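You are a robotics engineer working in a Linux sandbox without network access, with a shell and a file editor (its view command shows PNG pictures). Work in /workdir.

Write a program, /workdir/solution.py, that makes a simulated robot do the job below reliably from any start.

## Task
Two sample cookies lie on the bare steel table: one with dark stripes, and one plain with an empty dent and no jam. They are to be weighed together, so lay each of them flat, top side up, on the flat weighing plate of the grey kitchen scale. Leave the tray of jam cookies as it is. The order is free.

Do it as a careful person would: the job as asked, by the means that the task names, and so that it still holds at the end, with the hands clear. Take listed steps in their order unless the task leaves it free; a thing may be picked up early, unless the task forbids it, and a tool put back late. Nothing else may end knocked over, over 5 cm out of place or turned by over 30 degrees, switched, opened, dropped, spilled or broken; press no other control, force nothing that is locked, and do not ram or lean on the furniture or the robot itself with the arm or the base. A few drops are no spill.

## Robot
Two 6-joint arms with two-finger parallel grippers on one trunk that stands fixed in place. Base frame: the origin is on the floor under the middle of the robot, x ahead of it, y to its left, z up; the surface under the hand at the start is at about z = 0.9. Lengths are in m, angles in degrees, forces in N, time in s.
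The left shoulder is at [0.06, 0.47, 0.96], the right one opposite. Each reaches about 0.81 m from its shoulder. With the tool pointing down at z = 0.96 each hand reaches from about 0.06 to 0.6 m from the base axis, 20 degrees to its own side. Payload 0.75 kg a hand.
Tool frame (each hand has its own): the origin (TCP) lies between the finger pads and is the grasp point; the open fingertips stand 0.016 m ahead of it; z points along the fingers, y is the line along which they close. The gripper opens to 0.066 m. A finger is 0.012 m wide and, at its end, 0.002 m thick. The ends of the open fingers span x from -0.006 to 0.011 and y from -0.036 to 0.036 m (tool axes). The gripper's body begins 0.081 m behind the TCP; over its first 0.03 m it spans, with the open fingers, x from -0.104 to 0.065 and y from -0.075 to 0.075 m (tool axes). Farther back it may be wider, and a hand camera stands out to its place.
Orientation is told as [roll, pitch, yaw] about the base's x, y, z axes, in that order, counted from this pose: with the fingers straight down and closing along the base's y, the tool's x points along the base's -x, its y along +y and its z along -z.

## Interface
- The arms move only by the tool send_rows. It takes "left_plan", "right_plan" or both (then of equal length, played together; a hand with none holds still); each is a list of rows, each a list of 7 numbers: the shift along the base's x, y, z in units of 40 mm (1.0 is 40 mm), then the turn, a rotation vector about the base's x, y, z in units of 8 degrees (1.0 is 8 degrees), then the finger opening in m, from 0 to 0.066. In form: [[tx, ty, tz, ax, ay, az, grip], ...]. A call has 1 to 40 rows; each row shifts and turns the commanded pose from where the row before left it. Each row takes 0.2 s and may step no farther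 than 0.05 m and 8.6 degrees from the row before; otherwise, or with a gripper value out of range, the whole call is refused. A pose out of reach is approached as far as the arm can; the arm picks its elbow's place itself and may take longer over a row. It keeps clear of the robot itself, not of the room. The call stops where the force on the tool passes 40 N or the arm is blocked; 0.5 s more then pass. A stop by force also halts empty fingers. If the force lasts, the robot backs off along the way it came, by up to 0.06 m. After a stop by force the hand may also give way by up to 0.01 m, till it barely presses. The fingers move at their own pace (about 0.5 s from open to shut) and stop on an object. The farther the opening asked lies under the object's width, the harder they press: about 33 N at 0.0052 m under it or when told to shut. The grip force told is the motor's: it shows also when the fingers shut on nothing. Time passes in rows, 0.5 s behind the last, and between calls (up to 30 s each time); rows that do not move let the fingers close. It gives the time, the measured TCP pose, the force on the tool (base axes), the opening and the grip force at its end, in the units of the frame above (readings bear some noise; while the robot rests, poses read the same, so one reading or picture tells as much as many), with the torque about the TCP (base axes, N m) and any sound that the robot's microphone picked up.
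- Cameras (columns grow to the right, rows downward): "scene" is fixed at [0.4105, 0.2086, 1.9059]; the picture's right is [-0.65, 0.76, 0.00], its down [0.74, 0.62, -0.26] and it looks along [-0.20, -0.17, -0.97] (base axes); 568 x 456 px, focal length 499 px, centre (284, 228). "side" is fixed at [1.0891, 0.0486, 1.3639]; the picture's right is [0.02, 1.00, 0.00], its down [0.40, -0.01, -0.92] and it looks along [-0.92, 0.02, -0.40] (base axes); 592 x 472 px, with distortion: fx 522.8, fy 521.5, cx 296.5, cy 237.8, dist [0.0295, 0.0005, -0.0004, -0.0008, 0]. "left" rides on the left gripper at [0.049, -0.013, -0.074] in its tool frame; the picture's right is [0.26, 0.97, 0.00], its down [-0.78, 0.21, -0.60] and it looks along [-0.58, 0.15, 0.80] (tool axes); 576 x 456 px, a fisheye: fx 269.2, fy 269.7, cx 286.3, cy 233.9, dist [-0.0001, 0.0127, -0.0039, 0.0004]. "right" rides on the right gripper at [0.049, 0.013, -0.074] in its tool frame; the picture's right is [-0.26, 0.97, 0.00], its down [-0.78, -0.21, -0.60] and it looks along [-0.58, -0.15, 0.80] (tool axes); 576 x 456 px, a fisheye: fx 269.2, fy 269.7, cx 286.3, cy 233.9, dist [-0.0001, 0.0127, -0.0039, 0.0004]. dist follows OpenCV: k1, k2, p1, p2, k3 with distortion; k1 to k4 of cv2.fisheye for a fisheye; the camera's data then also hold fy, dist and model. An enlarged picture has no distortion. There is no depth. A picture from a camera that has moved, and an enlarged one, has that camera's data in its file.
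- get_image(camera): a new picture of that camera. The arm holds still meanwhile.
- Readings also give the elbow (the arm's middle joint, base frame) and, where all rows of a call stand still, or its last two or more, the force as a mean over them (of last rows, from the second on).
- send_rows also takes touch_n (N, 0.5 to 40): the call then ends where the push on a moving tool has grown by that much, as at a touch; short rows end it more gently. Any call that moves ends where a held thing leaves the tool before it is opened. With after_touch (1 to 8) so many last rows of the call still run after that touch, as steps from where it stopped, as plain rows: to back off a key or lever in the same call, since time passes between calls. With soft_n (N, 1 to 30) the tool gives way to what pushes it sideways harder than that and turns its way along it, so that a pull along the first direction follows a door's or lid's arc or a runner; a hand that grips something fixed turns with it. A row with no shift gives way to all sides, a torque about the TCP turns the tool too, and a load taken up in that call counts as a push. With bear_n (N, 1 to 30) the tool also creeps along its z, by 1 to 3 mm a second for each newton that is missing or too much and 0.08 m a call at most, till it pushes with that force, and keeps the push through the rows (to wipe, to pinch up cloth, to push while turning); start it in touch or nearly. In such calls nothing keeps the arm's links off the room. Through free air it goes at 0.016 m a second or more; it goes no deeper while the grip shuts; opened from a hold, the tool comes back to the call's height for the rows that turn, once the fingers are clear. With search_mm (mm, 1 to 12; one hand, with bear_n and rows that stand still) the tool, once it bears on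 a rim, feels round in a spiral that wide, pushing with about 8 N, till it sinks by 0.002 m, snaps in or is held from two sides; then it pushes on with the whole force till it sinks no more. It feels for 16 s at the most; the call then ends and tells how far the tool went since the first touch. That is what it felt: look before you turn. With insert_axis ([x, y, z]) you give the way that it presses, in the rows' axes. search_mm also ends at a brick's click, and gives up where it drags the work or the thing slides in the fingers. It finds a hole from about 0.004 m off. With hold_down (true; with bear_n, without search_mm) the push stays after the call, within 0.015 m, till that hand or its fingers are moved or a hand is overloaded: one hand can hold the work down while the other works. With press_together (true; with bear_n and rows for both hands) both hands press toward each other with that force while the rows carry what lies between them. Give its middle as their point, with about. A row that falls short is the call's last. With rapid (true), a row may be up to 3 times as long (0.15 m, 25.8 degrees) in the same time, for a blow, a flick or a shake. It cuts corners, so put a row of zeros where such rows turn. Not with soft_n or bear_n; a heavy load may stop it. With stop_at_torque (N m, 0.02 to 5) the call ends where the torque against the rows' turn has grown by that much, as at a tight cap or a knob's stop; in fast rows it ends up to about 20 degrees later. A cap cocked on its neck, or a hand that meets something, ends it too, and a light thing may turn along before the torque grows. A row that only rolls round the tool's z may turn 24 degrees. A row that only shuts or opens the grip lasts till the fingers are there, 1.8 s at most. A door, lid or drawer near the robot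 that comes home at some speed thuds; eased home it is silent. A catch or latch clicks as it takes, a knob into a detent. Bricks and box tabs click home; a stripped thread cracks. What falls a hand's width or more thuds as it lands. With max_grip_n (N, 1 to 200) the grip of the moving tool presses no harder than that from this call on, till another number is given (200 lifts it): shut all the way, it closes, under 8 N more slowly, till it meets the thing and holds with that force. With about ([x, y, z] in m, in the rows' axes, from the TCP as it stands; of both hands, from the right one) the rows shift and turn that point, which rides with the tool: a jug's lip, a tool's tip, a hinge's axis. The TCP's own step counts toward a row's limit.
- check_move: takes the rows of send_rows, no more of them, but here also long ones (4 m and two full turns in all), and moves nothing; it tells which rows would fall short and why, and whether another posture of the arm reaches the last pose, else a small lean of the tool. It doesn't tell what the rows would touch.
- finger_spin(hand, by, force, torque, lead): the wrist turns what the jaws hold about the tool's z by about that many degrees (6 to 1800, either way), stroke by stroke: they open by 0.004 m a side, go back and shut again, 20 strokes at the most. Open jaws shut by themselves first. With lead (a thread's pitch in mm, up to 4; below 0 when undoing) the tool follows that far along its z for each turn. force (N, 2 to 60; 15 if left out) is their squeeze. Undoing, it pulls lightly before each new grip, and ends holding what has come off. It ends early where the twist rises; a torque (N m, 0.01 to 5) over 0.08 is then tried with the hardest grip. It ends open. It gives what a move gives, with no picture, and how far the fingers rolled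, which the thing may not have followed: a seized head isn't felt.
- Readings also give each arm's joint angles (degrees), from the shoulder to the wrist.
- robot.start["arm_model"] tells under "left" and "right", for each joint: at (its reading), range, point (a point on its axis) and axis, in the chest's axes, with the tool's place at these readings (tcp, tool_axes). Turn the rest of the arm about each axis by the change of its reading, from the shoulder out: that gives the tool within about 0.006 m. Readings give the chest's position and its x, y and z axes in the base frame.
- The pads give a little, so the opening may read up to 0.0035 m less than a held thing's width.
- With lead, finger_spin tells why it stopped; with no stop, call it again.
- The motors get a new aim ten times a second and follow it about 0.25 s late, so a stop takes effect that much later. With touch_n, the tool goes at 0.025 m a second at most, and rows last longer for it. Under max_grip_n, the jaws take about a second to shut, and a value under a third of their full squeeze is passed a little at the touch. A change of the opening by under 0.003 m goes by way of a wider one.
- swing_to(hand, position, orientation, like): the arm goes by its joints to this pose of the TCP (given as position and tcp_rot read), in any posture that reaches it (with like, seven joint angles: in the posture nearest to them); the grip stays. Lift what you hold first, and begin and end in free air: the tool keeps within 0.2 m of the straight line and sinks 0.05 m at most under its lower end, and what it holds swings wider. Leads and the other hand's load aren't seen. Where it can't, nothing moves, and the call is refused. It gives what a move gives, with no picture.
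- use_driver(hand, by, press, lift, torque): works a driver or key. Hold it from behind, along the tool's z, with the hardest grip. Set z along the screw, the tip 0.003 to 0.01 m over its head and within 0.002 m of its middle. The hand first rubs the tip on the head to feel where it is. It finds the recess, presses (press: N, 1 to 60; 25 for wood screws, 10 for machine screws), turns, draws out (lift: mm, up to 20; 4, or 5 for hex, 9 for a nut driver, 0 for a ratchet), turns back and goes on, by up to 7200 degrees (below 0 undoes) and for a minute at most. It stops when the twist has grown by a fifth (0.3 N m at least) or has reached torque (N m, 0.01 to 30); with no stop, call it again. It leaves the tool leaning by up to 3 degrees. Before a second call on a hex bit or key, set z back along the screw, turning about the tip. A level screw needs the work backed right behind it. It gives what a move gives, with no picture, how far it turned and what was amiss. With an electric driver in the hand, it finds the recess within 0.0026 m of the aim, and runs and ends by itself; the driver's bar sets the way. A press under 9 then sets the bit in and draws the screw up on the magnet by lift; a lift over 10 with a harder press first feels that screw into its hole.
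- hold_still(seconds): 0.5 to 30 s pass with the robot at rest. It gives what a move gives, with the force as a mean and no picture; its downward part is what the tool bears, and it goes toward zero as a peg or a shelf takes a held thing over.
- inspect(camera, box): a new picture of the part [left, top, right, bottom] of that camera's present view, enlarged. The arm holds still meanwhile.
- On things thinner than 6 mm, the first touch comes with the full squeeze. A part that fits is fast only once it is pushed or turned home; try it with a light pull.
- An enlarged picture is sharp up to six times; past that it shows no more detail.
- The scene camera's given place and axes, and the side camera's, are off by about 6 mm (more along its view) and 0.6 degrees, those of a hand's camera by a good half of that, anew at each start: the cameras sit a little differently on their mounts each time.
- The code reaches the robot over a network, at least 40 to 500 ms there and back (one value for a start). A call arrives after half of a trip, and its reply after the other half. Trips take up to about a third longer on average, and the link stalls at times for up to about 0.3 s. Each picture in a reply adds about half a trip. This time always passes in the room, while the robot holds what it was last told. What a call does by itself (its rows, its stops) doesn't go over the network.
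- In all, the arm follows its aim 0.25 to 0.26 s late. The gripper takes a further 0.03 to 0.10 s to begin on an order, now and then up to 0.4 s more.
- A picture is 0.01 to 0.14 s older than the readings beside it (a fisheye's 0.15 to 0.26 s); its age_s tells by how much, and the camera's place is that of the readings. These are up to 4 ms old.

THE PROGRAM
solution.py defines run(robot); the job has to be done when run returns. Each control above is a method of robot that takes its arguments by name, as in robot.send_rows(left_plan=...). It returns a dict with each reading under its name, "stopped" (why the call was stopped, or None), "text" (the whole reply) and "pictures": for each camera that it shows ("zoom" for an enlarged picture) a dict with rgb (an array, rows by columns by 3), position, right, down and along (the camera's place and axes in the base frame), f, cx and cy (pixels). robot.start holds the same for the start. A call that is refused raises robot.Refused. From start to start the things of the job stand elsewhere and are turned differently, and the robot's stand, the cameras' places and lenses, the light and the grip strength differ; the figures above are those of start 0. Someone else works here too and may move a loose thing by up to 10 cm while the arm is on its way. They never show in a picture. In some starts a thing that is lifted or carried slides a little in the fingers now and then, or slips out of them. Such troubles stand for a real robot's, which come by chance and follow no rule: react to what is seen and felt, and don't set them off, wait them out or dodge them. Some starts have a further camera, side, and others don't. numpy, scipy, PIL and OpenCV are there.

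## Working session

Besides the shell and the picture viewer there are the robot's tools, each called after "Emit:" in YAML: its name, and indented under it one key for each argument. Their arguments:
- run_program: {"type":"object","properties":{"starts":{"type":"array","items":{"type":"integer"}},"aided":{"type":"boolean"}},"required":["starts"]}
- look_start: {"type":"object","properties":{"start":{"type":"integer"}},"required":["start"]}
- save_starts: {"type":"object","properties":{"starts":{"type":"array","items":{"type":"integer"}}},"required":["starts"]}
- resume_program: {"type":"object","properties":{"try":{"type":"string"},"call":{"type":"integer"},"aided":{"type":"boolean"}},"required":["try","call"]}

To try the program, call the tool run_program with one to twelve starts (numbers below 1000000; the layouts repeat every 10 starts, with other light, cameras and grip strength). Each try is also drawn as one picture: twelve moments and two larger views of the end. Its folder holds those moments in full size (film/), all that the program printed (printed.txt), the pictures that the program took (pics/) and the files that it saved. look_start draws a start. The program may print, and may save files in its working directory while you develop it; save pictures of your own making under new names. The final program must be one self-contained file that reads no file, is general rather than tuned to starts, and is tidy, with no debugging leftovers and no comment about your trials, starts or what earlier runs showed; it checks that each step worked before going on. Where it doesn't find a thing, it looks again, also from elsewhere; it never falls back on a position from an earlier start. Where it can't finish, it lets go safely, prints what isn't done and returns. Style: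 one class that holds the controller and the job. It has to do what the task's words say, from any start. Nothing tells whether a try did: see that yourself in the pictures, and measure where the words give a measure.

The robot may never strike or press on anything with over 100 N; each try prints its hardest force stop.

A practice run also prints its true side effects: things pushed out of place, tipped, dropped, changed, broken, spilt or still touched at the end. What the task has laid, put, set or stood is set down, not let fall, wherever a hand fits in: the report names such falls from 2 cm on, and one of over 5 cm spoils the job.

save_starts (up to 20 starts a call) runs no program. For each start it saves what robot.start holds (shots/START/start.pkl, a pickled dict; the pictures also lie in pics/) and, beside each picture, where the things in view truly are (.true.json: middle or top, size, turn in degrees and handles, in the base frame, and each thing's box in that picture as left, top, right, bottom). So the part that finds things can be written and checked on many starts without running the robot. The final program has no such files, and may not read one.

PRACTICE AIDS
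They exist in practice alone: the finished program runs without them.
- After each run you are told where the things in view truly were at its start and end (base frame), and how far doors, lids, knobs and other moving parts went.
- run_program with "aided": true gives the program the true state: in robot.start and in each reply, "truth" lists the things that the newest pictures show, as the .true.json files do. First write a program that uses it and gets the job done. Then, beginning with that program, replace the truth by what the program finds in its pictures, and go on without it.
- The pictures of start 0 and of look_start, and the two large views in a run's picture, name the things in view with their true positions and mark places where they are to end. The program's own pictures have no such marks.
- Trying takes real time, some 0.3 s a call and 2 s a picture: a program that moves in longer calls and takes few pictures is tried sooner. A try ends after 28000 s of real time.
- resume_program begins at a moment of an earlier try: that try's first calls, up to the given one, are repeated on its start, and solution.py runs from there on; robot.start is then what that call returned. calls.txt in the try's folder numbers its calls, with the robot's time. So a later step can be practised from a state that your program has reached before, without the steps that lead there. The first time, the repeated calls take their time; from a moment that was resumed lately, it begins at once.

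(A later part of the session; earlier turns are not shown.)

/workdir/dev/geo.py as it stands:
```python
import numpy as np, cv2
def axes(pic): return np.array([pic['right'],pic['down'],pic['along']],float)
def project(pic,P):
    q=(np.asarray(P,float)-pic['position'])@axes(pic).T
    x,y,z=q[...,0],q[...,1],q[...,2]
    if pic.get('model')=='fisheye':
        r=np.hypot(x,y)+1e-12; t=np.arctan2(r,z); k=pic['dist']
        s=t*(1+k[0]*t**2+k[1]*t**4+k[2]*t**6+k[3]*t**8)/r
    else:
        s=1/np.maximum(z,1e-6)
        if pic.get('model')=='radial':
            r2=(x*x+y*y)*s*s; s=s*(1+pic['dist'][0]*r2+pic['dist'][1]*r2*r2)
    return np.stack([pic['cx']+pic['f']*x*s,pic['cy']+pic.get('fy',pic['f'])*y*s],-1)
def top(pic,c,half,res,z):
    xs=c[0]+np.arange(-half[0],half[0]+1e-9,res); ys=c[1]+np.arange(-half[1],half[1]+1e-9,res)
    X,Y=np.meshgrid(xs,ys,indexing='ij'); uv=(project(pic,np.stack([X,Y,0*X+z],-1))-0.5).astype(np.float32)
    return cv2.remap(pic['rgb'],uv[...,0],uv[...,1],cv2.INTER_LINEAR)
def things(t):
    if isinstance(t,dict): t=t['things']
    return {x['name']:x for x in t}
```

View /workdir/dev/a.png

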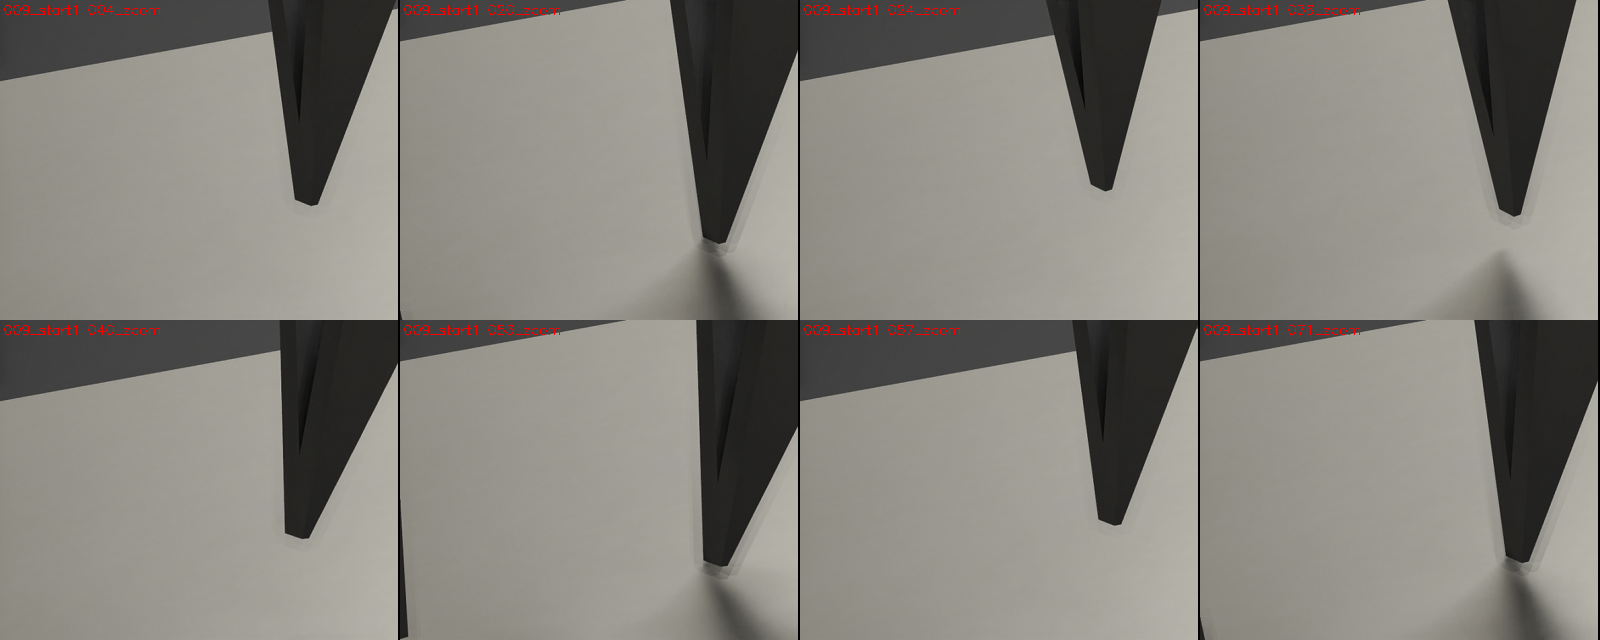

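```bash
cd /workdir; cat > dev/main.py <<'E'
"""Lay the striped and the plain sample cookie on the plate of the kitchen scale.

A cookie is wider than the open gripper, so it is held by its rim a little behind its
middle: the levelled fingertips glide just over the table until the cookie sits between
them, and then close. Hand positions are those of the point between the fingertips.
"""
from collections import namedtuple

import cv2
import numpy as np
from scipy import ndimage
from scipy.spatial.transform import Rotation

HANDS = ("left", "right")
KINDS = ("striped", "plain")

TABLE_Z = 0.9
TABLE_MIDDLE, TABLE_HALF = np.array([0.5, 0.0]), np.array([0.34, 0.7])
COOKIE_RADIUS = 0.036
RIM_HEIGHT = 0.008

# The scale in its own frame: origin at the plate's middle, x away from the display.
SCALE_HEIGHT = 0.018
PLATE_HALF = np.array([0.070, 0.073])
BODY_MIDDLE, BODY_HALF = np.array([-0.018, 0.0]), np.array([0.110, 0.085])
DISPLAY_MIDDLE, DISPLAY_HALF = np.array([-0.104, 0.0]), np.array([0.012, 0.030])
BUTTON_MIDDLE, BUTTON_RADIUS = np.array([-0.104, -0.055]), 0.009
SLOT = np.array([0.027, 0.030])

TOOL_DOWN = np.diag([-1.0, 1.0, -1.0])
TIP = np.array([0.0025, 0.0, 0.016])
FULLY_OPEN, CRADLE, NARROW, HELD_AT_LEAST = 0.066, 0.063, 0.055, 0.045
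GRIP_N = 15
GRIP_OFFSET = 0.015
ARM_LENGTH, HAND_LENGTH = 0.606, 0.216

Cookie = namedtuple("Cookie", "kind xy score")
Scale = namedtuple("Scale", "xy yaw")
View = namedtuple("View", "rgb valid grid pitch")


class CookieWeigher:
    """The controller for both arms, the vision and the job."""

    # ---------------------------------------------------------------- geometry

    @staticmethod
    def turn(degrees):
        """The planar rotation; its columns point ahead and to the left."""
        c, s = np.cos(np.radians(degrees)), np.sin(np.radians(degrees))
        return np.array([[c, -s], [s, c]])

    @staticmethod
    def box_distance(points, middle, half, corner=0.0):
        """Signed distance to a rectangle with rounded corners, negative inside."""
        q = np.abs(points - middle) - half + corner
        return np.linalg.norm(np.maximum(q, 0), axis=-1) + np.minimum(q.max(axis=-1), 0) - corner

    @staticmethod
    def lattice(half, pitch):
        """Points on a regular grid around zero; rows go along x, columns along y."""
        nx, ny = np.ceil(np.broadcast_to(half, 2) / pitch).astype(int)
        return np.dstack(np.mgrid[-nx:nx + 1, -ny:ny + 1]) * pitch

    # ------------------------------------------------------------------ vision

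    @staticmethod
    def project(picture, xy, z):
        """Pixels at which points at height z show in a picture."""
        points = np.concatenate([xy, np.full_like(xy[..., :1], z)], axis=-1)
        axes = np.array([picture["right"], picture["down"], picture["along"]])
        seen = (points - picture["position"]) @ axes.T
        radius = np.linalg.norm(seen[..., :2], axis=-1) + 1e-12
        terms = picture.get("dist", ())
        if picture.get("model") == "fisheye":
            ideal = np.arctan2(radius, seen[..., 2])
        else:
            ideal, terms = radius / np.maximum(seen[..., 2], 1e-3), terms[:2]
        bent = ideal * (1 + sum(k * ideal ** (2 * i + 2) for i, k in enumerate(terms)))
        focal = [picture["f"], picture.get("fy", picture["f"])]
        return seen[..., :2] * (bent / radius)[..., None] * focal + [picture["cx"], picture["cy"]]

    def top_view(self, picture, middle, half, pitch, z):
        """A picture redrawn as a map of the level plane at height z."""
        grid = middle + self.lattice(half, pitch)
        pixels = (self.project(picture, grid, z) - 0.5).clip(-9, 9999).astype(np.float32)
        rows, columns = picture["rgb"].shape[:2]
        valid = np.all((pixels >= 0) & (pixels <= [columns - 1, rows - 1]), axis=-1)
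        rgb = cv2.remap(np.asarray(picture["rgb"], np.float32), pixels, None, cv2.INTER_LINEAR,
                        borderMode=cv2.BORDER_REPLICATE)
        return View(rgb, valid, grid, pitch)

    @staticmethod
    def edge_field(view, image, blur, faint):
        """Gradients of an image, of about unit length where they are well over `faint`."""
        smooth = cv2.GaussianBlur(image, (0, 0), blur / view.pitch)
        slope = np.dstack(np.gradient(smooth, view.pitch))
        return slope * (view.valid / np.hypot(np.linalg.norm(slope, axis=-1), faint))[..., None]

    @staticmethod
    def correlate(image, kernel):
        return cv2.filter2D(np.float32(image), -1, np.float32(kernel),
                            borderType=cv2.BORDER_CONSTANT)

    def rim_scores(self, view, skip_dark=False):
        """For each place, how much of a dough-coloured disc's outline surrounds it (0 to 1)."""
        red, green, blue = np.moveaxis(view.rgb + 15, -1, 0)
        edges = self.edge_field(view, np.log((red + green) / (2 * blue)), 0.002, 12.0)
        if skip_dark:
            dark = green < 0.45 * np.percentile(green, 98)
            edges[ndimage.binary_dilation(dark, iterations=round(0.003 / view.pitch))] = 0
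        offsets = self.lattice(COOKIE_RADIUS + 0.006, view.pitch)
        radius = np.linalg.norm(offsets, axis=-1) + 1e-9
        ring = np.exp(-0.5 * ((radius - COOKIE_RADIUS) / 0.0015) ** 2)
        inward = -offsets * (ring / ring.sum() / radius)[..., None]
        return sum(self.correlate(edges[..., i], inward[..., i]) for i in (0, 1))

    @staticmethod
    def cookie_kind(view, xy):
        """Tells the cookies apart by where their tops are dark."""
        radius = np.linalg.norm(view.grid - xy, axis=-1)
        top = (radius < 0.028) & view.valid
        if not view.valid[radius < 0.02].all():
            return None
        green, radius = view.rgb[top, 1], radius[top]
        dark = green < 0.58 * np.percentile(green, 85)
        middle, around = dark[radius < 0.012].mean(), dark[radius > 0.02].mean()
        if middle < 0.08 and around < 0.08:
            return "plain"
        if around > 0.12 and 0.1 < middle < around + 0.4:
            return "striped"
        return "jam" if middle > 0.4 else None

    def cookies_in(self, view, least=0.5):
        """All cookies in a top view, the clearest first."""
        scores = self.rim_scores(view)
        peaks = (scores > least) & (scores == ndimage.maximum_filter(scores, int(0.06 / view.pitch)))
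        found = [Cookie(self.cookie_kind(view, xy), xy, score)
                 for xy, score in zip(view.grid[peaks], scores[peaks])]
        return sorted(found, key=lambda cookie: -cookie.score)

    def match_scale(self, view, yaws):
        """Best fit of the scale's outline, green display and dark button: (score, scale)."""
        red, green, blue = np.moveaxis(np.log(view.rgb + 15), -1, 0)
        tint = green - (red + blue) / 2
        shade = self.edge_field(view, green, 0.7 * view.pitch, 8.0)
        hue = self.edge_field(view, tint, 0.7 * view.pitch, 8.0)
        shade, hue = shade @ [1, 1j], hue @ [1, 1j]
        offsets = self.lattice(0.16, view.pitch)
        best = (-np.inf, None)
        for yaw in yaws:
            local = offsets @ self.turn(yaw)
            parts = ((shade, 2, self.box_distance(local, BODY_MIDDLE, BODY_HALF, 0.02)),
                     (hue, 1, -self.box_distance(local, DISPLAY_MIDDLE, DISPLAY_HALF)),
                     (shade, 1, np.linalg.norm(local - BUTTON_MIDDLE, axis=-1) - BUTTON_RADIUS))
            scores = 1.0
            for edges, power, distance in parts:
                # Squared, the directions match whichever side of an edge is the brighter.
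                band = np.exp(-0.5 * (distance / view.pitch) ** 2)
                normal = np.dstack(np.gradient(distance, view.pitch)) @ [1, 1j]
                field, kernel = edges ** power, normal ** power * band / band.sum()
                fit = self.correlate(field.real, kernel.real) + self.correlate(field.imag, kernel.imag)
                scores = scores * np.cbrt(np.maximum(fit, 0))
            at = np.unravel_index(scores.argmax(), scores.shape)
            if scores[at] > best[0]:
                best = (scores[at], Scale(view.grid[at], float(yaw)))
        return best
E
cat > dev/t1.py <<'E'
import pickle,glob,sys,json,time; sys.path.insert(0,'dev')
from main import *
from geo import things
c=CookieWeigher.__new__(CookieWeigher)
def test(name,pic,T):
    v=c.top_view(pic,TABLE_MIDDLE,TABLE_HALF,0.002,0.91); F=c.cookies_in(v,0.3); out=name
    for k,n in(('striped','striped cookie'),('plain','plain test cookie')):
        out+=f' |{k[0]}'
        for f in F:
            if f.kind==k: e=(f.xy-T[n]['centre'][:2])*1e3; out+=f' {f.score:.2f}'+(f'({e[0]:.0f},{e[1]:.0f})' if np.hypot(*e)<40 else 'X')
    t=time.time()
    v=c.top_view(pic,TABLE_MIDDLE,TABLE_HALF,0.003,0.918); s,S=c.match_scale(v,np.arange(-180,180,4)); e=(S.xy-T['kitchen scale pan']['top'][:2])*1e3
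    t=time.time()-t
    s2,_=c.match_scale(v,np.arange(20,340,8))
    print(out,f'| scale {s:.2f} ({e[0]:.0f},{e[1]:.0f}) {S.yaw} false {s2:.2f} t{t:.1f}')
for s in (0,1,2,3,14,5,6,7,8,9):
    L=pickle.load(open(f'runs/007_start{s}/log.pkl','rb')); test(f'p{s}',L[0]['pic'],things(L[0]['truth']))
for s in range(20,36):
    T={}
    for f in glob.glob(f'shots/{s%10}/pics/*.true.json'): T.update(things(json.load(open(f))))
    test(f's{s}',pickle.load(open(f'shots/{s}/start.pkl','rb'))['pictures']['scene'],T)
E
python3 dev/t1.py
```

```text
p0 |s 0.82(-4,7) |p 0.90(-3,14) | scale 0.65 (-4,10) 0.0 false 0.29 t2.3
p1 |s 0.83(2,-7) |p 0.82(2,-7) | scale 0.68 (2,-6) 0.0 false 0.26 t2.3
p2 |s 0.83(1,-18) 0.31X |p 0.84(1,-15) | scale 0.64 (0,-14) 0.0 false 0.34 t2.3
p3 |s 0.87(2,8) 0.61X |p 0.83(-1,7) | scale 0.53 (0,6) 0.0 false 0.33 t2.2
p14 |s 0.82(-11,2) 0.53X |p 0.87(-11,0) | scale 0.64 (-13,0) 0.0 false 0.28 t2.2
p5 |s 0.83(6,-4) |p 0.83(10,-3) | scale 0.66 (6,-5) 0.0 false 0.24 t2.3
p6 |s 0.70(-2,2) |p 0.78(-1,5) | scale 0.64 (-1,3) 0.0 false 0.31 t2.3
p7 |s 0.72(5,-3) |p 0.80(3,-1) | scale 0.65 (5,0) 0.0 false 0.28 t2.3
p8 |s 0.84(-4,2) |p 0.84(-5,3) | scale 0.61 (-4,3) 0.0 false 0.33 t2.3
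p9 |s 0.81(6,-11) |p 0.88(7,-14) | scale 0.60 (6,-15) 0.0 false 0.27 t2.3
s20 |s 0.83(-2,1) 0.32X |p 0.87(-3,0) | scale 0.44 (-1,1) 0.0 false 0.32 t2.3
s21 |s 0.83(-2,-5) 0.51X |p 0.88(0,-7) | scale 0.65 (-1,-9) 0.0 false 0.27 t2.3
s22 |s 0.77(-11,0) |p 0.82(-11,7) | scale 0.67 (-12,4) 0.0 false 0.29 t2.3
s23 |s 0.81(-2,-6) 0.56X 0.30X 0.30X |p 0.82(-5,1) | scale 0.59 (-3,-3) 0.0 false 0.32 t2.3
s24 |s 0.83(1,-6) |p 0.82(1,-4) | scale 0.63 (2,-6) 0.0 false 0.25 t2.2
s25 |s 0.83(4,12) |p 0.83(4,13) | scale 0.63 (3,13) 0.0 false 0.33 t2.2
s26 |s 0.84(-6,4) |p 0.84(-13,7) | scale 0.60 (-10,3) 0.0 false 0.24 t2.2
s27 |s 0.72(-7,-3) |p 0.84(-13,-9) | scale 0.61 (-13,-6) 0.0 false 0.23 t2.3
s28 |s 0.82(-4,-18) |p 0.82(1,-11) | scale 0.54 (-4,-15) 0.0 false 0.30 t2.4
s29 |s 0.83(-12,-1) |p 0.89(-9,-6) | scale 0.57 (-12,-3) 0.0 false 0.31 t2.3
s30 |s 0.82(12,5) 0.43X 0.41X |p 0.84(3,6) | scale 0.63 (8,4) 0.0 false 0.33 t2.3
s31 |s 0.83(-8,-1) 0.56X |p 0.88(-8,-1) 0.43X 0.39X | scale 0.66 (-7,-3) 0.0 false 0.28 t2.2
s32 |s 0.71(-3,-10) |p 0.79(-3,-7) | scale 0.68 (-3,-8) 0.0 false 0.28 t2.1
s33 |s 0.81(2,-6) 0.31X |p 0.82(7,-3) 0.43X 0.38X | scale 0.59 (3,-3) 0.0 false 0.32 t2.2
s34 |s 0.86(3,10) |p 0.85(1,10) | scale 0.61 (2,9) 0.0 false 0.23 t2.2
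s35 |s 0.84(0,-2) |p 0.83(0,1) | scale 0.63 (0,-2) 0.0 false 0.29 t2.1
```

```bash
cd /workdir; python3 - <<'E'
s=open('dev/main.py').read()
s=s.replace('np.array([0.5, 0.0]), np.array([0.34, 0.7])','np.array([0.46, 0.0]), np.array([0.28, 0.66])')
s=s.replace('''ARM_LENGTH, HAND_LENGTH = 0.606, 0.216
''','''ARM_LENGTH, HAND_LENGTH = 0.606, 0.216
HIGH_Z = TABLE_Z + 0.14
ROUNDS = 12
''')
s=s.replace('''class CookieWeigher:
    """The controller for both arms, the vision and the job."""
''','''class CookieWeigher:
    """The controller for both arms, the vision and the job."""

    def __init__(self, robot):
        self.robot = robot
        self.reading = robot.start
        self.aim = {hand: self.pose(hand) for hand in HANDS}
        self.opening = dict.fromkeys(HANDS, FULLY_OPEN)
        self.shoulder = {hand: np.array(robot.start["arm_model"][hand]["point"][0][:2])
                         for hand in HANDS}
        self.table_reading = dict.fromkeys(HANDS, TABLE_Z + 0.004)
        self.scale = None
        self.cookies = {}
        self.jam = []
''')
s=s.replace('''    # ------------------------------------------------------------------ vision
''','''    @staticmethod
    def attitude(heading, lean, roll=0.0):
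        """Tool axes with the fingers leaning ahead by `lean` and rolled about the heading."""
        return Rotation.from_euler("yxz", [-lean, roll, heading], degrees=True).as_matrix() @ TOOL_DOWN

    def polar(self, hand, xy):
        """Distance and bearing of a place from a hand's shoulder."""
        dx, dy = xy[:2] - self.shoulder[hand]
        return np.hypot(dx, dy), np.degrees(np.arctan2(dy, dx))

    def lean_to_reach(self, hand, xy, z):
        """The least outward lean with which a hand reaches a place with some room to spare."""
        for lean in range(15, 41):
            rise = z - self.reading["chest position"][2] + HAND_LENGTH * np.cos(np.radians(lean))
            reach = np.sqrt(ARM_LENGTH ** 2 - rise ** 2) + HAND_LENGTH * np.sin(np.radians(lean))
            if reach > self.polar(hand, xy)[0] + 0.02:
                return lean
        raise RuntimeError("the place is out of reach")

    def in_scale_frame(self, xy):
        return (xy - self.scale.xy) @ self.turn(self.scale.yaw)

    def support_height(self, xy):
        """Height above the table of what lies under a place."""
        over_scale = self.box_distance(self.in_scale_frame(xy), BODY_MIDDLE, BODY_HALF) < 0
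        return SCALE_HEIGHT if over_scale else 0.0

    def plate_margin(self, xy):
        """How far the rim of a cookie at xy stays inside the weighing plate."""
        return -self.box_distance(self.in_scale_frame(xy), 0, PLATE_HALF) - COOKIE_RADIUS

    def clearance(self, points, cookie):
        """Distance from each point to whatever stands around a cookie."""
        discs = [(other.xy, COOKIE_RADIUS) for other in self.cookies.values() if other is not cookie]
        discs += [(xy, 2 * COOKIE_RADIUS) for xy in self.jam]
        gaps = [np.linalg.norm(points - xy, axis=-1) - radius for xy, radius in discs]
        local = self.in_scale_frame(points)
        gaps.append(np.linalg.norm(local - BUTTON_MIDDLE, axis=-1) - BUTTON_RADIUS)
        if not self.support_height(cookie.xy):
            gaps.append(self.box_distance(local, BODY_MIDDLE, BODY_HALF))
        return np.min(gaps, axis=0)

    # ------------------------------------------------------------------ vision
''')
s+='''
    def picture(self, camera):
        return self.robot.get_image(camera=camera)["pictures"][camera]

    def close_up(self, camera, wide, xy, half, z):
        """An enlarged picture around a place, which `wide` shows from the same viewpoint."""
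        pixels = self.project(wide, xy + self.lattice(half, half).reshape(-1, 2), z)
        size = wide["rgb"].shape[1::-1]
        low, high = pixels.min(axis=0).clip(0, size), pixels.max(axis=0).clip(0, size)
        if (high - low).min() < 16:
            return self.picture(camera)
        return self.robot.inspect(camera=camera, box=[int(v) for v in (*low, *high)])["pictures"]["zoom"]

    def find_scale(self, picture):
        z = TABLE_Z + SCALE_HEIGHT
        view = self.top_view(picture, TABLE_MIDDLE, TABLE_HALF, 0.003, z)
        score, rough = self.match_scale(view, np.arange(-180, 180, 4))
        if score < 0.4:
            return None
        view = self.top_view(picture, rough.xy, 0.165, 0.001, z)
        return self.match_scale(view, rough.yaw + np.arange(-3, 3.1, 0.75))[1]

    def find_cookie(self, picture, kind, near, z, least=0.4):
        """The cookie of one kind close to where it is expected, or None."""
        view = self.top_view(picture, near, 0.085, 0.001, z)
        return next((cookie for cookie in self.cookies_in(view, least)
                     if cookie.kind == kind and np.linalg.norm(cookie.xy - near) < 0.045), None)

    def take_in(self, picture):
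        """Adds what a picture shows to what is known; true once everything is found."""
        self.scale = self.scale or self.find_scale(picture)
        if not self.scale:
            return False
        view = self.top_view(picture, TABLE_MIDDLE, TABLE_HALF, 0.002, TABLE_Z + SCALE_HEIGHT)
        for rough in self.cookies_in(view):
            if rough.kind == "jam":
                self.jam.append(rough.xy)
            elif rough.kind in KINDS and rough.kind not in self.cookies:
                z = TABLE_Z + self.support_height(rough.xy) + RIM_HEIGHT
                self.cookies[rough.kind] = self.find_cookie(picture, rough.kind, rough.xy, z) or rough
        return len(self.cookies) == len(KINDS)

    def survey(self):
        """Finds the scale and the cookies afresh, with the hands out of the way."""
        self.scale, self.cookies, self.jam = None, {}, []
        self.take_in(self.picture("scene"))

    # ------------------------------------------------------------------ motion

    def pose(self, hand):
        """Measured place of the fingertips and the tool's axes."""
        turned = Rotation.from_euler("xyz", self.reading[f"{hand}_tcp_rot"], degrees=True)
        axes = turned.as_matrix() @ TOOL_DOWN
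        return self.reading[f"{hand}_position"] + axes @ TIP, axes

    def tip(self, hand):
        return self.pose(hand)[0]

    def lag(self, hand):
        """How far joint friction keeps the fingertips from their aim."""
        return self.tip(hand) - self.aim[hand][0]

    def send(self, hand, rows, **options):
        self.reading = self.robot.send_rows(**{f"{hand}_plan": rows}, **options)
        if self.reading["stopped"]:
            self.aim[hand] = self.pose(hand)
            raise RuntimeError(self.reading["stopped"])

    def move(self, hand, goal, axes=None, step=0.03):
        """Aims the fingertips at a goal, going there on an arc around the shoulder."""
        start, start_axes = self.aim[hand]
        goal, axes = np.array(goal, float), start_axes if axes is None else axes
        spin = Rotation.from_matrix(axes @ start_axes.T).as_rotvec(degrees=True)
        ends = np.array([[*self.polar(hand, point), point[2]] for point in (start, goal)])
        length = np.linalg.norm((ends[1] - ends[0]) * [1, np.radians(ends[:, 0].max()), 1])
        count = int(np.clip(np.ceil(max(length / step, np.linalg.norm(spin) / 7)), 1, 40))
        path = []
        for share in np.linspace(0, 1, count + 1):
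            distance, bearing, z = ends[0] + share * (ends[1] - ends[0])
            xy = self.shoulder[hand] + distance * self.turn(bearing)[:, 0]
            path.append([*xy, z] - Rotation.from_rotvec(share * spin, degrees=True).apply(start_axes @ TIP))
        self.send(hand, [np.r_[shift / 0.04, spin / count / 8, self.opening[hand]].tolist()
                         for shift in np.diff(path, axis=0)])
        self.aim[hand] = goal, axes
        if np.linalg.norm(self.lag(hand)) > 0.035:
            self.aim[hand] = self.pose(hand)
            raise RuntimeError(f"the {hand} hand fell short of its goal")

    def set_fingers(self, hand, opening, force=200):
        self.opening[hand] = opening
        self.send(hand, [[0, 0, 0, 0, 0, 0, opening]] * 3, max_grip_n=force)

    def holding(self, hand):
        return (self.reading[f"{hand}_width"] > HELD_AT_LEAST
                and self.reading[f"{hand}_gripper_force"] > 2.5)

    def lower(self, hand, xy, lowest):
        """Steps down over xy till the hand sinks no more; false if it reaches `lowest` freely."""
        heights, forces = [self.tip(hand)[2]], []
        while heights[-1] > lowest and self.lag(hand)[2] < 0.02:
            sideways = (0.6 * (xy - self.tip(hand)[:2])).clip(-0.003, 0.003)
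            self.move(hand, self.aim[hand][0] + [*sideways, -0.002])
            heights.append(self.tip(hand)[2])
            forces.append(self.reading[f"{hand}_ft_force"][2])
            if heights[-2] - heights[-1] < 0.0008 and forces[-1] > 12:
                break
        return heights[-1] > lowest

    def park(self, hand):
        """Lifts the empty hand and folds the arm over the robot's own deck."""
        self.opening[hand] = FULLY_OPEN
        tip = self.aim[hand][0]
        if tip[2] < TABLE_Z + 0.08:
            back = tip[:2] - 0.01 * self.turn(self.polar(hand, tip)[1])[:, 0]
            self.move(hand, [*back, TABLE_Z + 0.1], step=0.02)
        heading = -70 * np.sign(self.shoulder[hand][1])
        rest = self.shoulder[hand] + 0.27 * self.turn(heading)[:, 0]
        self.move(hand, [*rest, HIGH_Z], self.attitude(heading, 5))

    # ------------------------------------------------------------------ taking

    def choose_heading(self, hand, cookie):
        """The way of approach, near the arm's own, that keeps both fingers clear of things."""
        lanes = np.array([(along, side) for along in np.linspace(-0.085, 0, 9) for side in (-0.038, 0.038)])
        natural = self.polar(hand, cookie.xy)[1]

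        def merit(swerve):
            gaps = self.clearance(cookie.xy + lanes @ self.turn(natural + swerve).T, cookie)
            return min(gaps.min(), 0.015) - 1e-4 * abs(swerve)

        return natural + max(range(-50, 51, 5), key=merit)

    def bare_spot(self, cookie, heading):
        """Offset from a cookie to a place where both fingertips come down on bare table."""
        frame = self.turn(heading)
        offsets = self.lattice(0.1, 0.01).reshape(-1, 2)
        fingers = cookie.xy + (offsets[:, None] + [[0, -0.034], [0, 0.034]]) @ frame.T
        gaps = np.minimum(self.clearance(fingers, cookie),
                          np.linalg.norm(fingers - cookie.xy, axis=-1) - COOKIE_RADIUS)
        # The table surely reaches as near to the robot as the things that stand on it.
        front = min(cookie.xy[0] - 0.02, self.scale.xy[0] - 0.085)
        room = np.minimum(gaps - 0.022, fingers[..., 0] - front).min(axis=1)
        merit = 20 * np.minimum(room, 0) - np.linalg.norm(offsets - [-0.04, 0], axis=1)
        return frame @ offsets[merit.argmax()]

    def sight(self, hand, cookie, near, z):
        """Where the hand's own camera has the cookie, and from how far above the fingertips are."""
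        wide = self.picture(hand)
        found = self.find_cookie(wide, cookie.kind, near, z, least=0.55)
        if not found:
            found = self.find_cookie(self.close_up(hand, wide, near, 0.06, z), cookie.kind, near, z, 0.3)
        if not found:
            raise RuntimeError(f"the {cookie.kind} cookie is not under the hand")
        return found.xy, self.tip(hand)[2] - z

    def line_up(self, hand, cookie, heading, lean):
        """Measures the cookie's place in the arm's readings, and the roll that levels the hand.

        A tilted hand sees the cookie wander as it comes down, which tells the tilt.
        """
        ahead, left = self.turn(heading).T
        support = self.support_height(cookie.xy)
        rim_z, low_z = TABLE_Z + support + RIM_HEIGHT, TABLE_Z + support + 0.04
        self.opening[hand] = NARROW
        self.move(hand, [*(cookie.xy - 0.01 * ahead), HIGH_Z], self.attitude(heading, lean))
        far, far_height = self.sight(hand, cookie, cookie.xy, rim_z)
        self.opening[hand] = CRADLE
        self.move(hand, [*(far - 0.01 * ahead), low_z], step=0.02)
        near, height = self.sight(hand, cookie, far, rim_z)
        tilt = (far - near) / (far_height - height)
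        if np.linalg.norm(tilt) > 0.17:
            raise RuntimeError(f"the {cookie.kind} cookie has moved")
        roll = np.degrees(tilt @ left)
        axes = self.attitude(heading, lean, roll)
        if not support:
            spot = near - tilt * height + self.bare_spot(cookie, heading)
            self.move(hand, [*spot, low_z + 0.005], axes, step=0.02)
            self.move(hand, [*spot, TABLE_Z + 0.008], step=0.01)
            if not self.lower(hand, spot, TABLE_Z - 0.012) or self.tip(hand)[2] > TABLE_Z + 0.016:
                raise RuntimeError("the table was not felt where it should be")
            self.table_reading[hand] = self.tip(hand)[2]
            self.move(hand, [*spot, low_z + 0.015], step=0.02)
        self.move(hand, [*(near - 0.02 * ahead), low_z + 0.008], axes, step=0.02)
        place, height = self.sight(hand, cookie, near, self.table_reading[hand] - 0.002 + support + RIM_HEIGHT)
        if np.linalg.norm(place - near) > 0.015:
            raise RuntimeError(f"the {cookie.kind} cookie has moved")
        return place - tilt * height, roll

    def grasp(self, hand, place, heading, floor):
        """Glides just over the floor till the cookie sits between the fingertips, and grips it."""
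        ahead = self.turn(heading)[:, 0]
        self.move(hand, [*(place - 0.085 * ahead), floor + 0.04], step=0.02)
        self.move(hand, [*(place - 0.08 * ahead), floor + 0.008], step=0.01)
        self.move(hand, [*(place - 0.058 * ahead), floor + 0.004], step=0.008)
        for behind, height in ((0.048, 0.003), (0.034, 0.002), (0.02, 0.002), (0.005, 0.002)):
            self.move(hand, [*(place - behind * ahead), floor + height] - self.lag(hand), step=0.005)
        self.set_fingers(hand, 0.0, GRIP_N)
        if not self.holding(hand):
            raise RuntimeError("the fingers closed without the cookie")

    # ------------------------------------------------------------------ laying

    def carry(self, hand, xy, z, axes):
        """Takes the held cookie to a place at a constant, low height."""
        start, start_axes = self.tip(hand)[:2], self.aim[hand][1]
        spin = Rotation.from_matrix(axes @ start_axes.T).as_rotvec()
        legs = int(np.ceil(np.linalg.norm(xy - start) / 0.06))
        for share in np.linspace(0, 1, legs + 1):
            sag = np.clip(-self.lag(hand)[2], -0.004, 0.011) if share else 0.012
            self.move(hand, [*(start + share * (xy - start)), z + sag],
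                      Rotation.from_rotvec(share * spin).as_matrix() @ start_axes, step=0.015)
            if not self.holding(hand):
                raise RuntimeError("the cookie slipped out of the fingers")

    def held_place(self, near, z):
        """Where the scene camera has the held cookie, if enough of its rim shows."""
        picture = self.close_up("scene", self.robot.start["pictures"]["scene"], near, 0.07, z)
        view = self.top_view(picture, near, 0.07, 0.001, z)
        scores = self.rim_scores(view, skip_dark=True)
        scores[np.linalg.norm(view.grid - near, axis=-1) > 0.025] = 0
        return view.grid[scores == scores.max()][0] if scores.max() > 0.25 else None

    def release(self, hand):
        """Opens the fingers; a grip that is nearly fully open must first be made narrower."""
        self.set_fingers(hand, FULLY_OPEN)
        for force in (25, 200):
            if self.holding(hand):
                self.set_fingers(hand, 0.0, force)
                self.set_fingers(hand, FULLY_OPEN)
        if self.holding(hand):
            raise RuntimeError("the fingers did not let go")

    def transfer(self, hand, cookie, slot):
        """Takes one cookie and lays it at a place on the plate."""
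        lean = max(self.lean_to_reach(hand, cookie.xy, HIGH_Z), self.lean_to_reach(hand, slot, TABLE_Z + 0.06))
        heading = self.choose_heading(hand, cookie)
        support = self.support_height(cookie.xy)
        place, roll = self.line_up(hand, cookie, heading, lean)
        self.grasp(hand, place, heading, self.table_reading[hand] + support)
        rest_z = self.tip(hand)[2] - support + SCALE_HEIGHT

        heading = self.polar(hand, slot)[1]
        ahead = self.turn(heading)[:, 0]
        goal = slot + (place - cookie.xy) - GRIP_OFFSET * ahead
        self.carry(hand, goal - 0.012 * ahead, rest_z + 0.012, self.attitude(heading, lean, roll))
        tip = self.tip(hand)
        seen = self.held_place(slot + tip[:2] - goal, TABLE_Z + SCALE_HEIGHT + RIM_HEIGHT + tip[2] - rest_z)
        if seen is not None:
            goal = tip[:2] + slot - seen
        self.move(hand, [*goal, rest_z + 0.008] - self.lag(hand), step=0.005)
        if not self.lower(hand, goal, rest_z - 0.012):
            raise RuntimeError("the plate was not felt where it should be")
        self.release(hand)
        self.move(hand, self.aim[hand][0] + [*(-0.01 * ahead), 0.05], step=0.008)

    # --------------------------------------------------------------------- job

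    def nearest_hand(self, xy):
        return min(HANDS, key=lambda hand: self.polar(hand, xy)[0])

    def unfinished(self):
        """The kinds of cookie that are not seen lying on the plate, clear of the other."""
        laid = [cookie for cookie in self.cookies.values() if self.plate_margin(cookie.xy) > -0.002]
        if len(laid) == 2 and np.linalg.norm(laid[0].xy - laid[1].xy) < 2 * COOKIE_RADIUS - 0.005:
            laid = [min(laid, key=lambda cookie: cookie.score)]
        return [kind for kind in KINDS if kind not in [cookie.kind for cookie in laid]]

    def plan(self, waiting):
        """The next cookie to move and its place: the two share a diagonal of the plate."""
        frame = self.turn(self.scale.yaw)
        cookie = waiting[0]
        if len(waiting) < len(self.cookies):
            other = next(other for other in self.cookies.values() if other is not cookie)
            places = self.scale.xy + self.lattice(0.04, 0.001).reshape(-1, 2) @ frame.T
            gaps = np.linalg.norm(places - other.xy, axis=1) - 2 * COOKIE_RADIUS
            room = np.minimum(self.plate_margin(places), gaps - 0.002)
            if room.max() > 0.002:
                return cookie, places[room.argmax()]
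            orders = [(other, cookie)]
        else:
            on_scale = [cookie for cookie in waiting if self.support_height(cookie.xy)]
            orders = [(first, waiting[0] if first is waiting[-1] else waiting[-1])
                      for first in on_scale or waiting]

        def effort(choice):
            (first, second), corner = choice
            reach, _ = self.polar(self.nearest_hand(first.xy), self.scale.xy + corner)
            later_reach, bearing = self.polar(self.nearest_hand(second.xy), self.scale.xy - corner)
            return max(reach, later_reach) - corner @ self.turn(bearing)[:, 0]

        corners = [frame @ (SLOT * [x, y]) for x in (-1, 1) for y in (-1, 1)]
        (first, _), corner = min(((order, corner) for order in orders for corner in corners), key=effort)
        return first, self.scale.xy + corner

    def withdraw(self, hand):
        """Sets down whatever the hand still holds, lets go and parks it."""
        for _ in range(3):
            try:
                if self.holding(hand):
                    self.lower(hand, self.tip(hand)[:2], TABLE_Z - 0.005)
                    self.release(hand)
                self.park(hand)
                return
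            except (RuntimeError, self.robot.Refused) as trouble:
                print(f"Withdrawing the {hand} hand: {trouble}")

    def run(self):
        for hand in HANDS:
            self.withdraw(hand)
        self.survey()
        for _ in range(ROUNDS):
            waiting = [self.cookies[kind] for kind in self.unfinished() if kind in self.cookies]
            if not waiting:
                break
            cookie, slot = self.plan(waiting)
            hand = self.nearest_hand(cookie.xy)
            try:
                self.transfer(hand, cookie, slot)
            except (RuntimeError, self.robot.Refused) as trouble:
                print(f"Looking again for the {cookie.kind} cookie: {trouble}")
            self.withdraw(hand)
            self.survey()
        for kind in self.unfinished():
            print(f"Not done: the {kind} cookie is not seen lying on the weighing plate.")
        if not self.unfinished():
            print("Both sample cookies lie on the weighing plate.")


def run(robot):
    CookieWeigher(robot).run()
'''
open('dev/main.py','w').write(s)
E
cat > dev/harness.py <<'E'


import pickle, builtins
class Spy:
    def __init__(s,r): s.r=r; s.start=r.start; s.Refused=r.Refused; s.truth={}; s.log=[]; s.last=r.start; s.tag=''; s.up(r.start); s.n=0
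    def up(s,o):
        t=o.get('truth') or []
        for x in (t['things'] if isinstance(t,dict) else t): s.truth[x['name']]=x
    def __getattr__(s,name):
        def call(**kw):
            o=getattr(s.r,name)(**kw); s.up(o); s.n+=1
            if 'left_position' in o: s.last=o
            for cam,p in (o.get('pictures') or {}).items():
                s.log.append(dict(tag=s.tag,cam=kw.get('camera'),zoom=cam=='zoom',pic=p,truth=dict(s.truth),read={k:v for k,v in s.last.items() if k not in('pictures','truth','text')}))
            return o
        return call
NAME={'plain':'plain test cookie','striped':'striped cookie'}
mm=lambda v:'('+','.join(f'{x*1e3:.1f}' for x in np.atleast_1d(v))+')'
class Dev(CookieWeigher):
    def __init__(s,robot):
        s.mf=open('moves.txt','w'); s.rf=open('res.txt','w'); s.ev=[]; super().__init__(Spy(robot))
    def say(s,*a): print(*a,file=s.rf,flush=True); print('##',*a,file=s.mf,flush=True)
    def true(s,kind):
        t=s.robot.truth.get(NAME[kind]); return np.array(t['centre']) if t else np.full(3,np.nan)
    def line(s,h,tag):
        o=s.reading; F=s.turn(s.polar(h,s.tip(h))[1]); l=s.lag(h); f=np.array(o[h+'_ft_force'])
        print(s.robot.n,f"{o['time']:.1f}",h[0],tag,'tip',mm(s.tip(h)-[0,0,.9]),'lag',mm([*(l[:2]@F),l[2]]),'F',np.r_[f[:2]@F,f[2]].round(0),f'roll {np.degrees(s.pose(h)[1][2,1]):.1f} w',o[h+'_width'],o[h+'_gripper_force'],*o['text'].split('chest axes')[1].split('\n')[1:],file=s.mf,flush=True)
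    def move(s,h,*a,**k):
        try: return super().move(h,*a,**k)
        finally: s.line(h,'mv')
    def set_fingers(s,h,*a,**k):
        try: return super().set_fingers(h,*a,**k)
        finally: s.line(h,'grip')
    def survey(s):
        s.robot.tag=('survey',); super().survey(); out='survey'
        if s.scale:
            out+=f' scale {mm(s.scale.xy)} {s.scale.yaw}'
            for k,c in s.cookies.items(): out+=f' | {k} {c.score:.2f} rel{mm(s.in_scale_frame(c.xy))}'
        s.say(out)
    def sight(s,h,c,near,z):
        s.robot.tag=('sight',h,c.kind,near,z); r=super().sight(h,c,near,z); print('## sight',mm(r[0]),mm(r[1]),file=s.mf); return r
    def line_up(s,h,c,heading,lean):
        s.c=c; s.h=h; r=super().line_up(h,c,heading,lean)
        s.say(f' {h} {c.kind} head {heading:.0f} lean {lean} roll {r[1]:.1f} table {mm(s.table_reading[h]-.9)} place-true {mm((r[0]-s.true(c.kind)[:2])@s.turn(heading))}')
        s.ev.append(('lineup',h,c.kind,c.xy,heading,lean,r[0],r[1],s.true(c.kind))); return r
    def grasp(s,h,place,heading,floor):
        try: super().grasp(h,place,heading,floor)
        finally: s.say(f'  grasp z{mm(s.tip(h)[2]-floor)} w',s.reading[h+'_width'],s.reading[h+'_gripper_force'])
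    def held_place(s,*a):
        near,z=a[-2:]
        s.robot.tag=('held',s.h,s.c.kind,near,z,tuple(s.scale)); r=super().held_place(*a)
        if s.robot.truth:
            s.picture(s.h)
            t=s.true(s.c.kind); ts=t[:2]-s.robot.truth['kitchen scale pan']['top'][:2]+s.scale.xy; F=s.turn(s.polar(s.h,near)[1])
            s.say(f'  held dead-true {mm((near-ts)@F)} seen-true {None if r is None else mm((r-ts)@F)} z {t[2]} tilt',s.robot.truth[NAME[s.c.kind]]['tilt'],'w',s.reading[s.h+'_width'])
            s.ev.append(('held',s.h,near,r,ts,t,s.tip(s.h)))
        else: s.say('  held seen-dead',None if r is None else mm(r-near),'w',s.reading[s.h+'_width'])
        return r
    def transfer(s,h,c,slot):
        try: super().transfer(h,c,slot); s.say('  laid for',mm(s.in_scale_frame(slot)))
        except Exception as e: s.say('  FAIL call',s.robot.n,str(e)[:110]); raise
def run(robot):
    d=Dev(robot)
    try: d.run()
    finally: pickle.dump((d.robot.log,d.ev),open('log.pkl','wb'))
E
cat dev/main.py dev/harness.py > solution.py; python3 -c "import solution"
```

```text
(no output)
```

Emit:
run_program:
  starts: [0,5,6]
  aided: true

```text
start 0: the program ran to its end; ended at 232 s after 194 calls; force stops 0; side effects: none; picture: runs/010_start0/film.png
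truly, at the start (base frame, m): striped cookie middle [0.332, 0.397, 0.91], turned -45.0 degrees; kitchen scale pan top [0.408, 0.05, 0.918], turned -90.0 degrees; plain test cookie middle [0.379, -0.228, 0.91], turned 142.0 degrees; kitchen scale tare button middle [0.304, -0.005, 0.919], slid to -0.0 (shut 0.0, open 0.002); kitchen scale middle [0.39, 0.05, 0.909], turned -90.0 degrees; jam cookie middle [0.598, -0.109, 0.913], turned -45.0 degrees; jam cookie middle [0.608, 0.209, 0.913], turned 128.0 degrees; jam cookie middle [0.604, 0.098, 0.913], turned -115.0 degrees; jam cookie middle [0.608, -0.009, 0.913], turned -63.0 degrees; jam cookie middle [0.61, 0.295, 0.912], turned 18.0 degrees; jam cookie middle [0.61, -0.217, 0.913], turned 56.0 degrees; jam cookie middle [0.706, 0.203, 0.913], turned 180.0 degrees
truly, at the end (base frame, m): striped cookie middle [0.434, 0.077, 0.928], turned -46.0 degrees; kitchen scale pan top [0.407, 0.05, 0.918], turned -90.0 degrees; plain test cookie middle [0.362, 0.028, 0.928], turned 173.0 degrees; kitchen scale tare button middle [0.303, -0.005, 0.919], slid to -0.0 (shut 0.0, open 0.002); kitchen scale middle [0.389, 0.05, 0.909], turned -90.0 degrees
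truly, parts that move: kitchen scale tare button slides from 0 (shut) to 2 (open) mm: -0 at the start, -0 to -0 on the way, -0 at the end
Looking again for the plain cookie: the plain cookie has moved
Looking again for the plain cookie: stopped in row 1 (right hand): the held thing left the tool; the commanded pose is now the measured one
Looking again for the plain cookie: the plain cookie is not under the hand
Looking again for the plain cookie: the plain cookie is not under the hand
Looking again for the plain cookie: the plain cookie is not under the hand
Looking again for the plain cookie: the plain cookie is not under the hand
Looking again for the plain cookie: the plain cookie is not under the hand
Looking again for the plain cookie: the plain cookie is not under the hand
Looking again for the plain cookie: the plain cookie is not under the hand
Looking again for the plain cookie: the plain cookie is not under the hand
Not done: the plain cookie is not seen lying on the weighing plate.

start 5: the program ran to its end; ended at 327 s after 224 calls; force stops 0; side effects: none; picture: runs/010_start5/film.png
truly, at the start (base frame, m): striped cookie middle [0.454, 0.326, 0.91], turned 10.0 degrees; kitchen scale pan top [0.458, 0.05, 0.918], turned -90.0 degrees; plain test cookie middle [0.526, -0.129, 0.91], turned 114.0 degrees; kitchen scale tare button middle [0.354, -0.005, 0.919], slid to -0.0 (shut 0.0, open 0.002); kitchen scale middle [0.44, 0.05, 0.909], turned -90.0 degrees; jam cookie middle [0.658, 0.209, 0.913], turned 128.0 degrees; jam cookie middle [0.654, 0.098, 0.913], turned -115.0 degrees; jam cookie middle [0.648, -0.109, 0.913], turned -45.0 degrees; jam cookie middle [0.658, -0.009, 0.913], turned -63.0 degrees; jam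 cookie middle [0.66, 0.295, 0.912], turned 18.0 degrees; jam cookie middle [0.66, -0.217, 0.913], turned 56.0 degrees
truly, at the end (base frame, m): striped cookie middle [0.483, 0.078, 0.928], turned -5.0 degrees; kitchen scale pan top [0.458, 0.05, 0.918], turned -90.0 degrees; plain test cookie middle [0.431, 0.019, 0.928], turned 139.0 degrees; kitchen scale tare button middle [0.354, -0.005, 0.919], slid to -0.0 (shut 0.0, open 0.002); kitchen scale middle [0.44, 0.05, 0.909], turned -90.0 degrees
truly, parts that move: kitchen scale tare button slides from 0 (shut) to 2 (open) mm: -0 at the start, -0 to -0 on the way, -0 at the end
Looking again for the striped cookie: the fingers closed without the cookie
Looking again for the striped cookie: the striped cookie is not under the hand
Looking again for the striped cookie: stopped in row 4 (left hand): the held thing left the tool; the commanded pose is now the measured one
Looking again for the striped cookie: stopped in row 4 (left hand): the held thing left the tool; the commanded pose is now the measured one
Looking again for the plain cookie: the cookie slipped out of the fingers
Both sample cookies lie on the weighing plate.

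start 6: the program ran to its end; ended at 146 s after 116 calls; force stops 0; side effects: none; picture: runs/010_start6/film.png
truly, at the start (base frame, m): striped cookie middle [0.298, 0.286, 0.91], turned -135.0 degrees; kitchen scale pan top [0.408, 0.0, 0.918], turned -90.0 degrees; plain test cookie middle [0.347, -0.165, 0.91], turned 141.0 degrees; kitchen scale tare button middle [0.304, -0.055, 0.919], slid to -0.0 (shut 0.0, open 0.002); kitchen scale middle [0.39, 0.0, 0.909], turned -90.0 degrees; jam cookie middle [0.608, 0.159, 0.913], turned 128.0 degrees; jam cookie middle [0.61, 0.245, 0.912], turned 18.0 degrees; jam cookie middle [0.604, 0.048, 0.913], turned -115.0 degrees; jam cookie middle [0.608, -0.059, 0.913], turned -63.0 degrees; jam cookie middle [0.598, -0.159, 0.913], turned -45.0 degrees; jam cookie middle [0.706, 0.153, 0.913], turned 180.0 degrees; jam cookie middle [0.61, -0.267, 0.913], turned 56.0 degrees; jam cookie middle [0.716, 0.251, 0.913], turned -85.0 degrees; jam cookie middle [0.71, 0.044, 0.913], turned -5.0 degrees
truly, at the end (base frame, m): striped cookie middle [0.442, 0.023, 0.928], turned -142.0 degrees; kitchen scale pan top [0.408, 0.0, 0.918], turned -90.0 degrees; plain test cookie middle [0.377, -0.035, 0.928], turned 137.0 degrees; kitchen scale tare button middle [0.304, -0.055, 0.919], slid to -0.0 (shut 0.0, open 0.002); kitchen scale middle [0.39, 0.0, 0.909], turned -90.0 degrees
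truly, parts that move: kitchen scale tare button slides from 0 (shut) to 2 (open) mm: -0 at the start, -0 to -0 on the way, -0 at the end
Looking again for the striped cookie: the striped cookie is not under the hand
Looking again for the plain cookie: the cookie slipped out of the fingers
Looking again for the plain cookie: the fingers closed without the cookie
Both sample cookies lie on the weighing plate.
```

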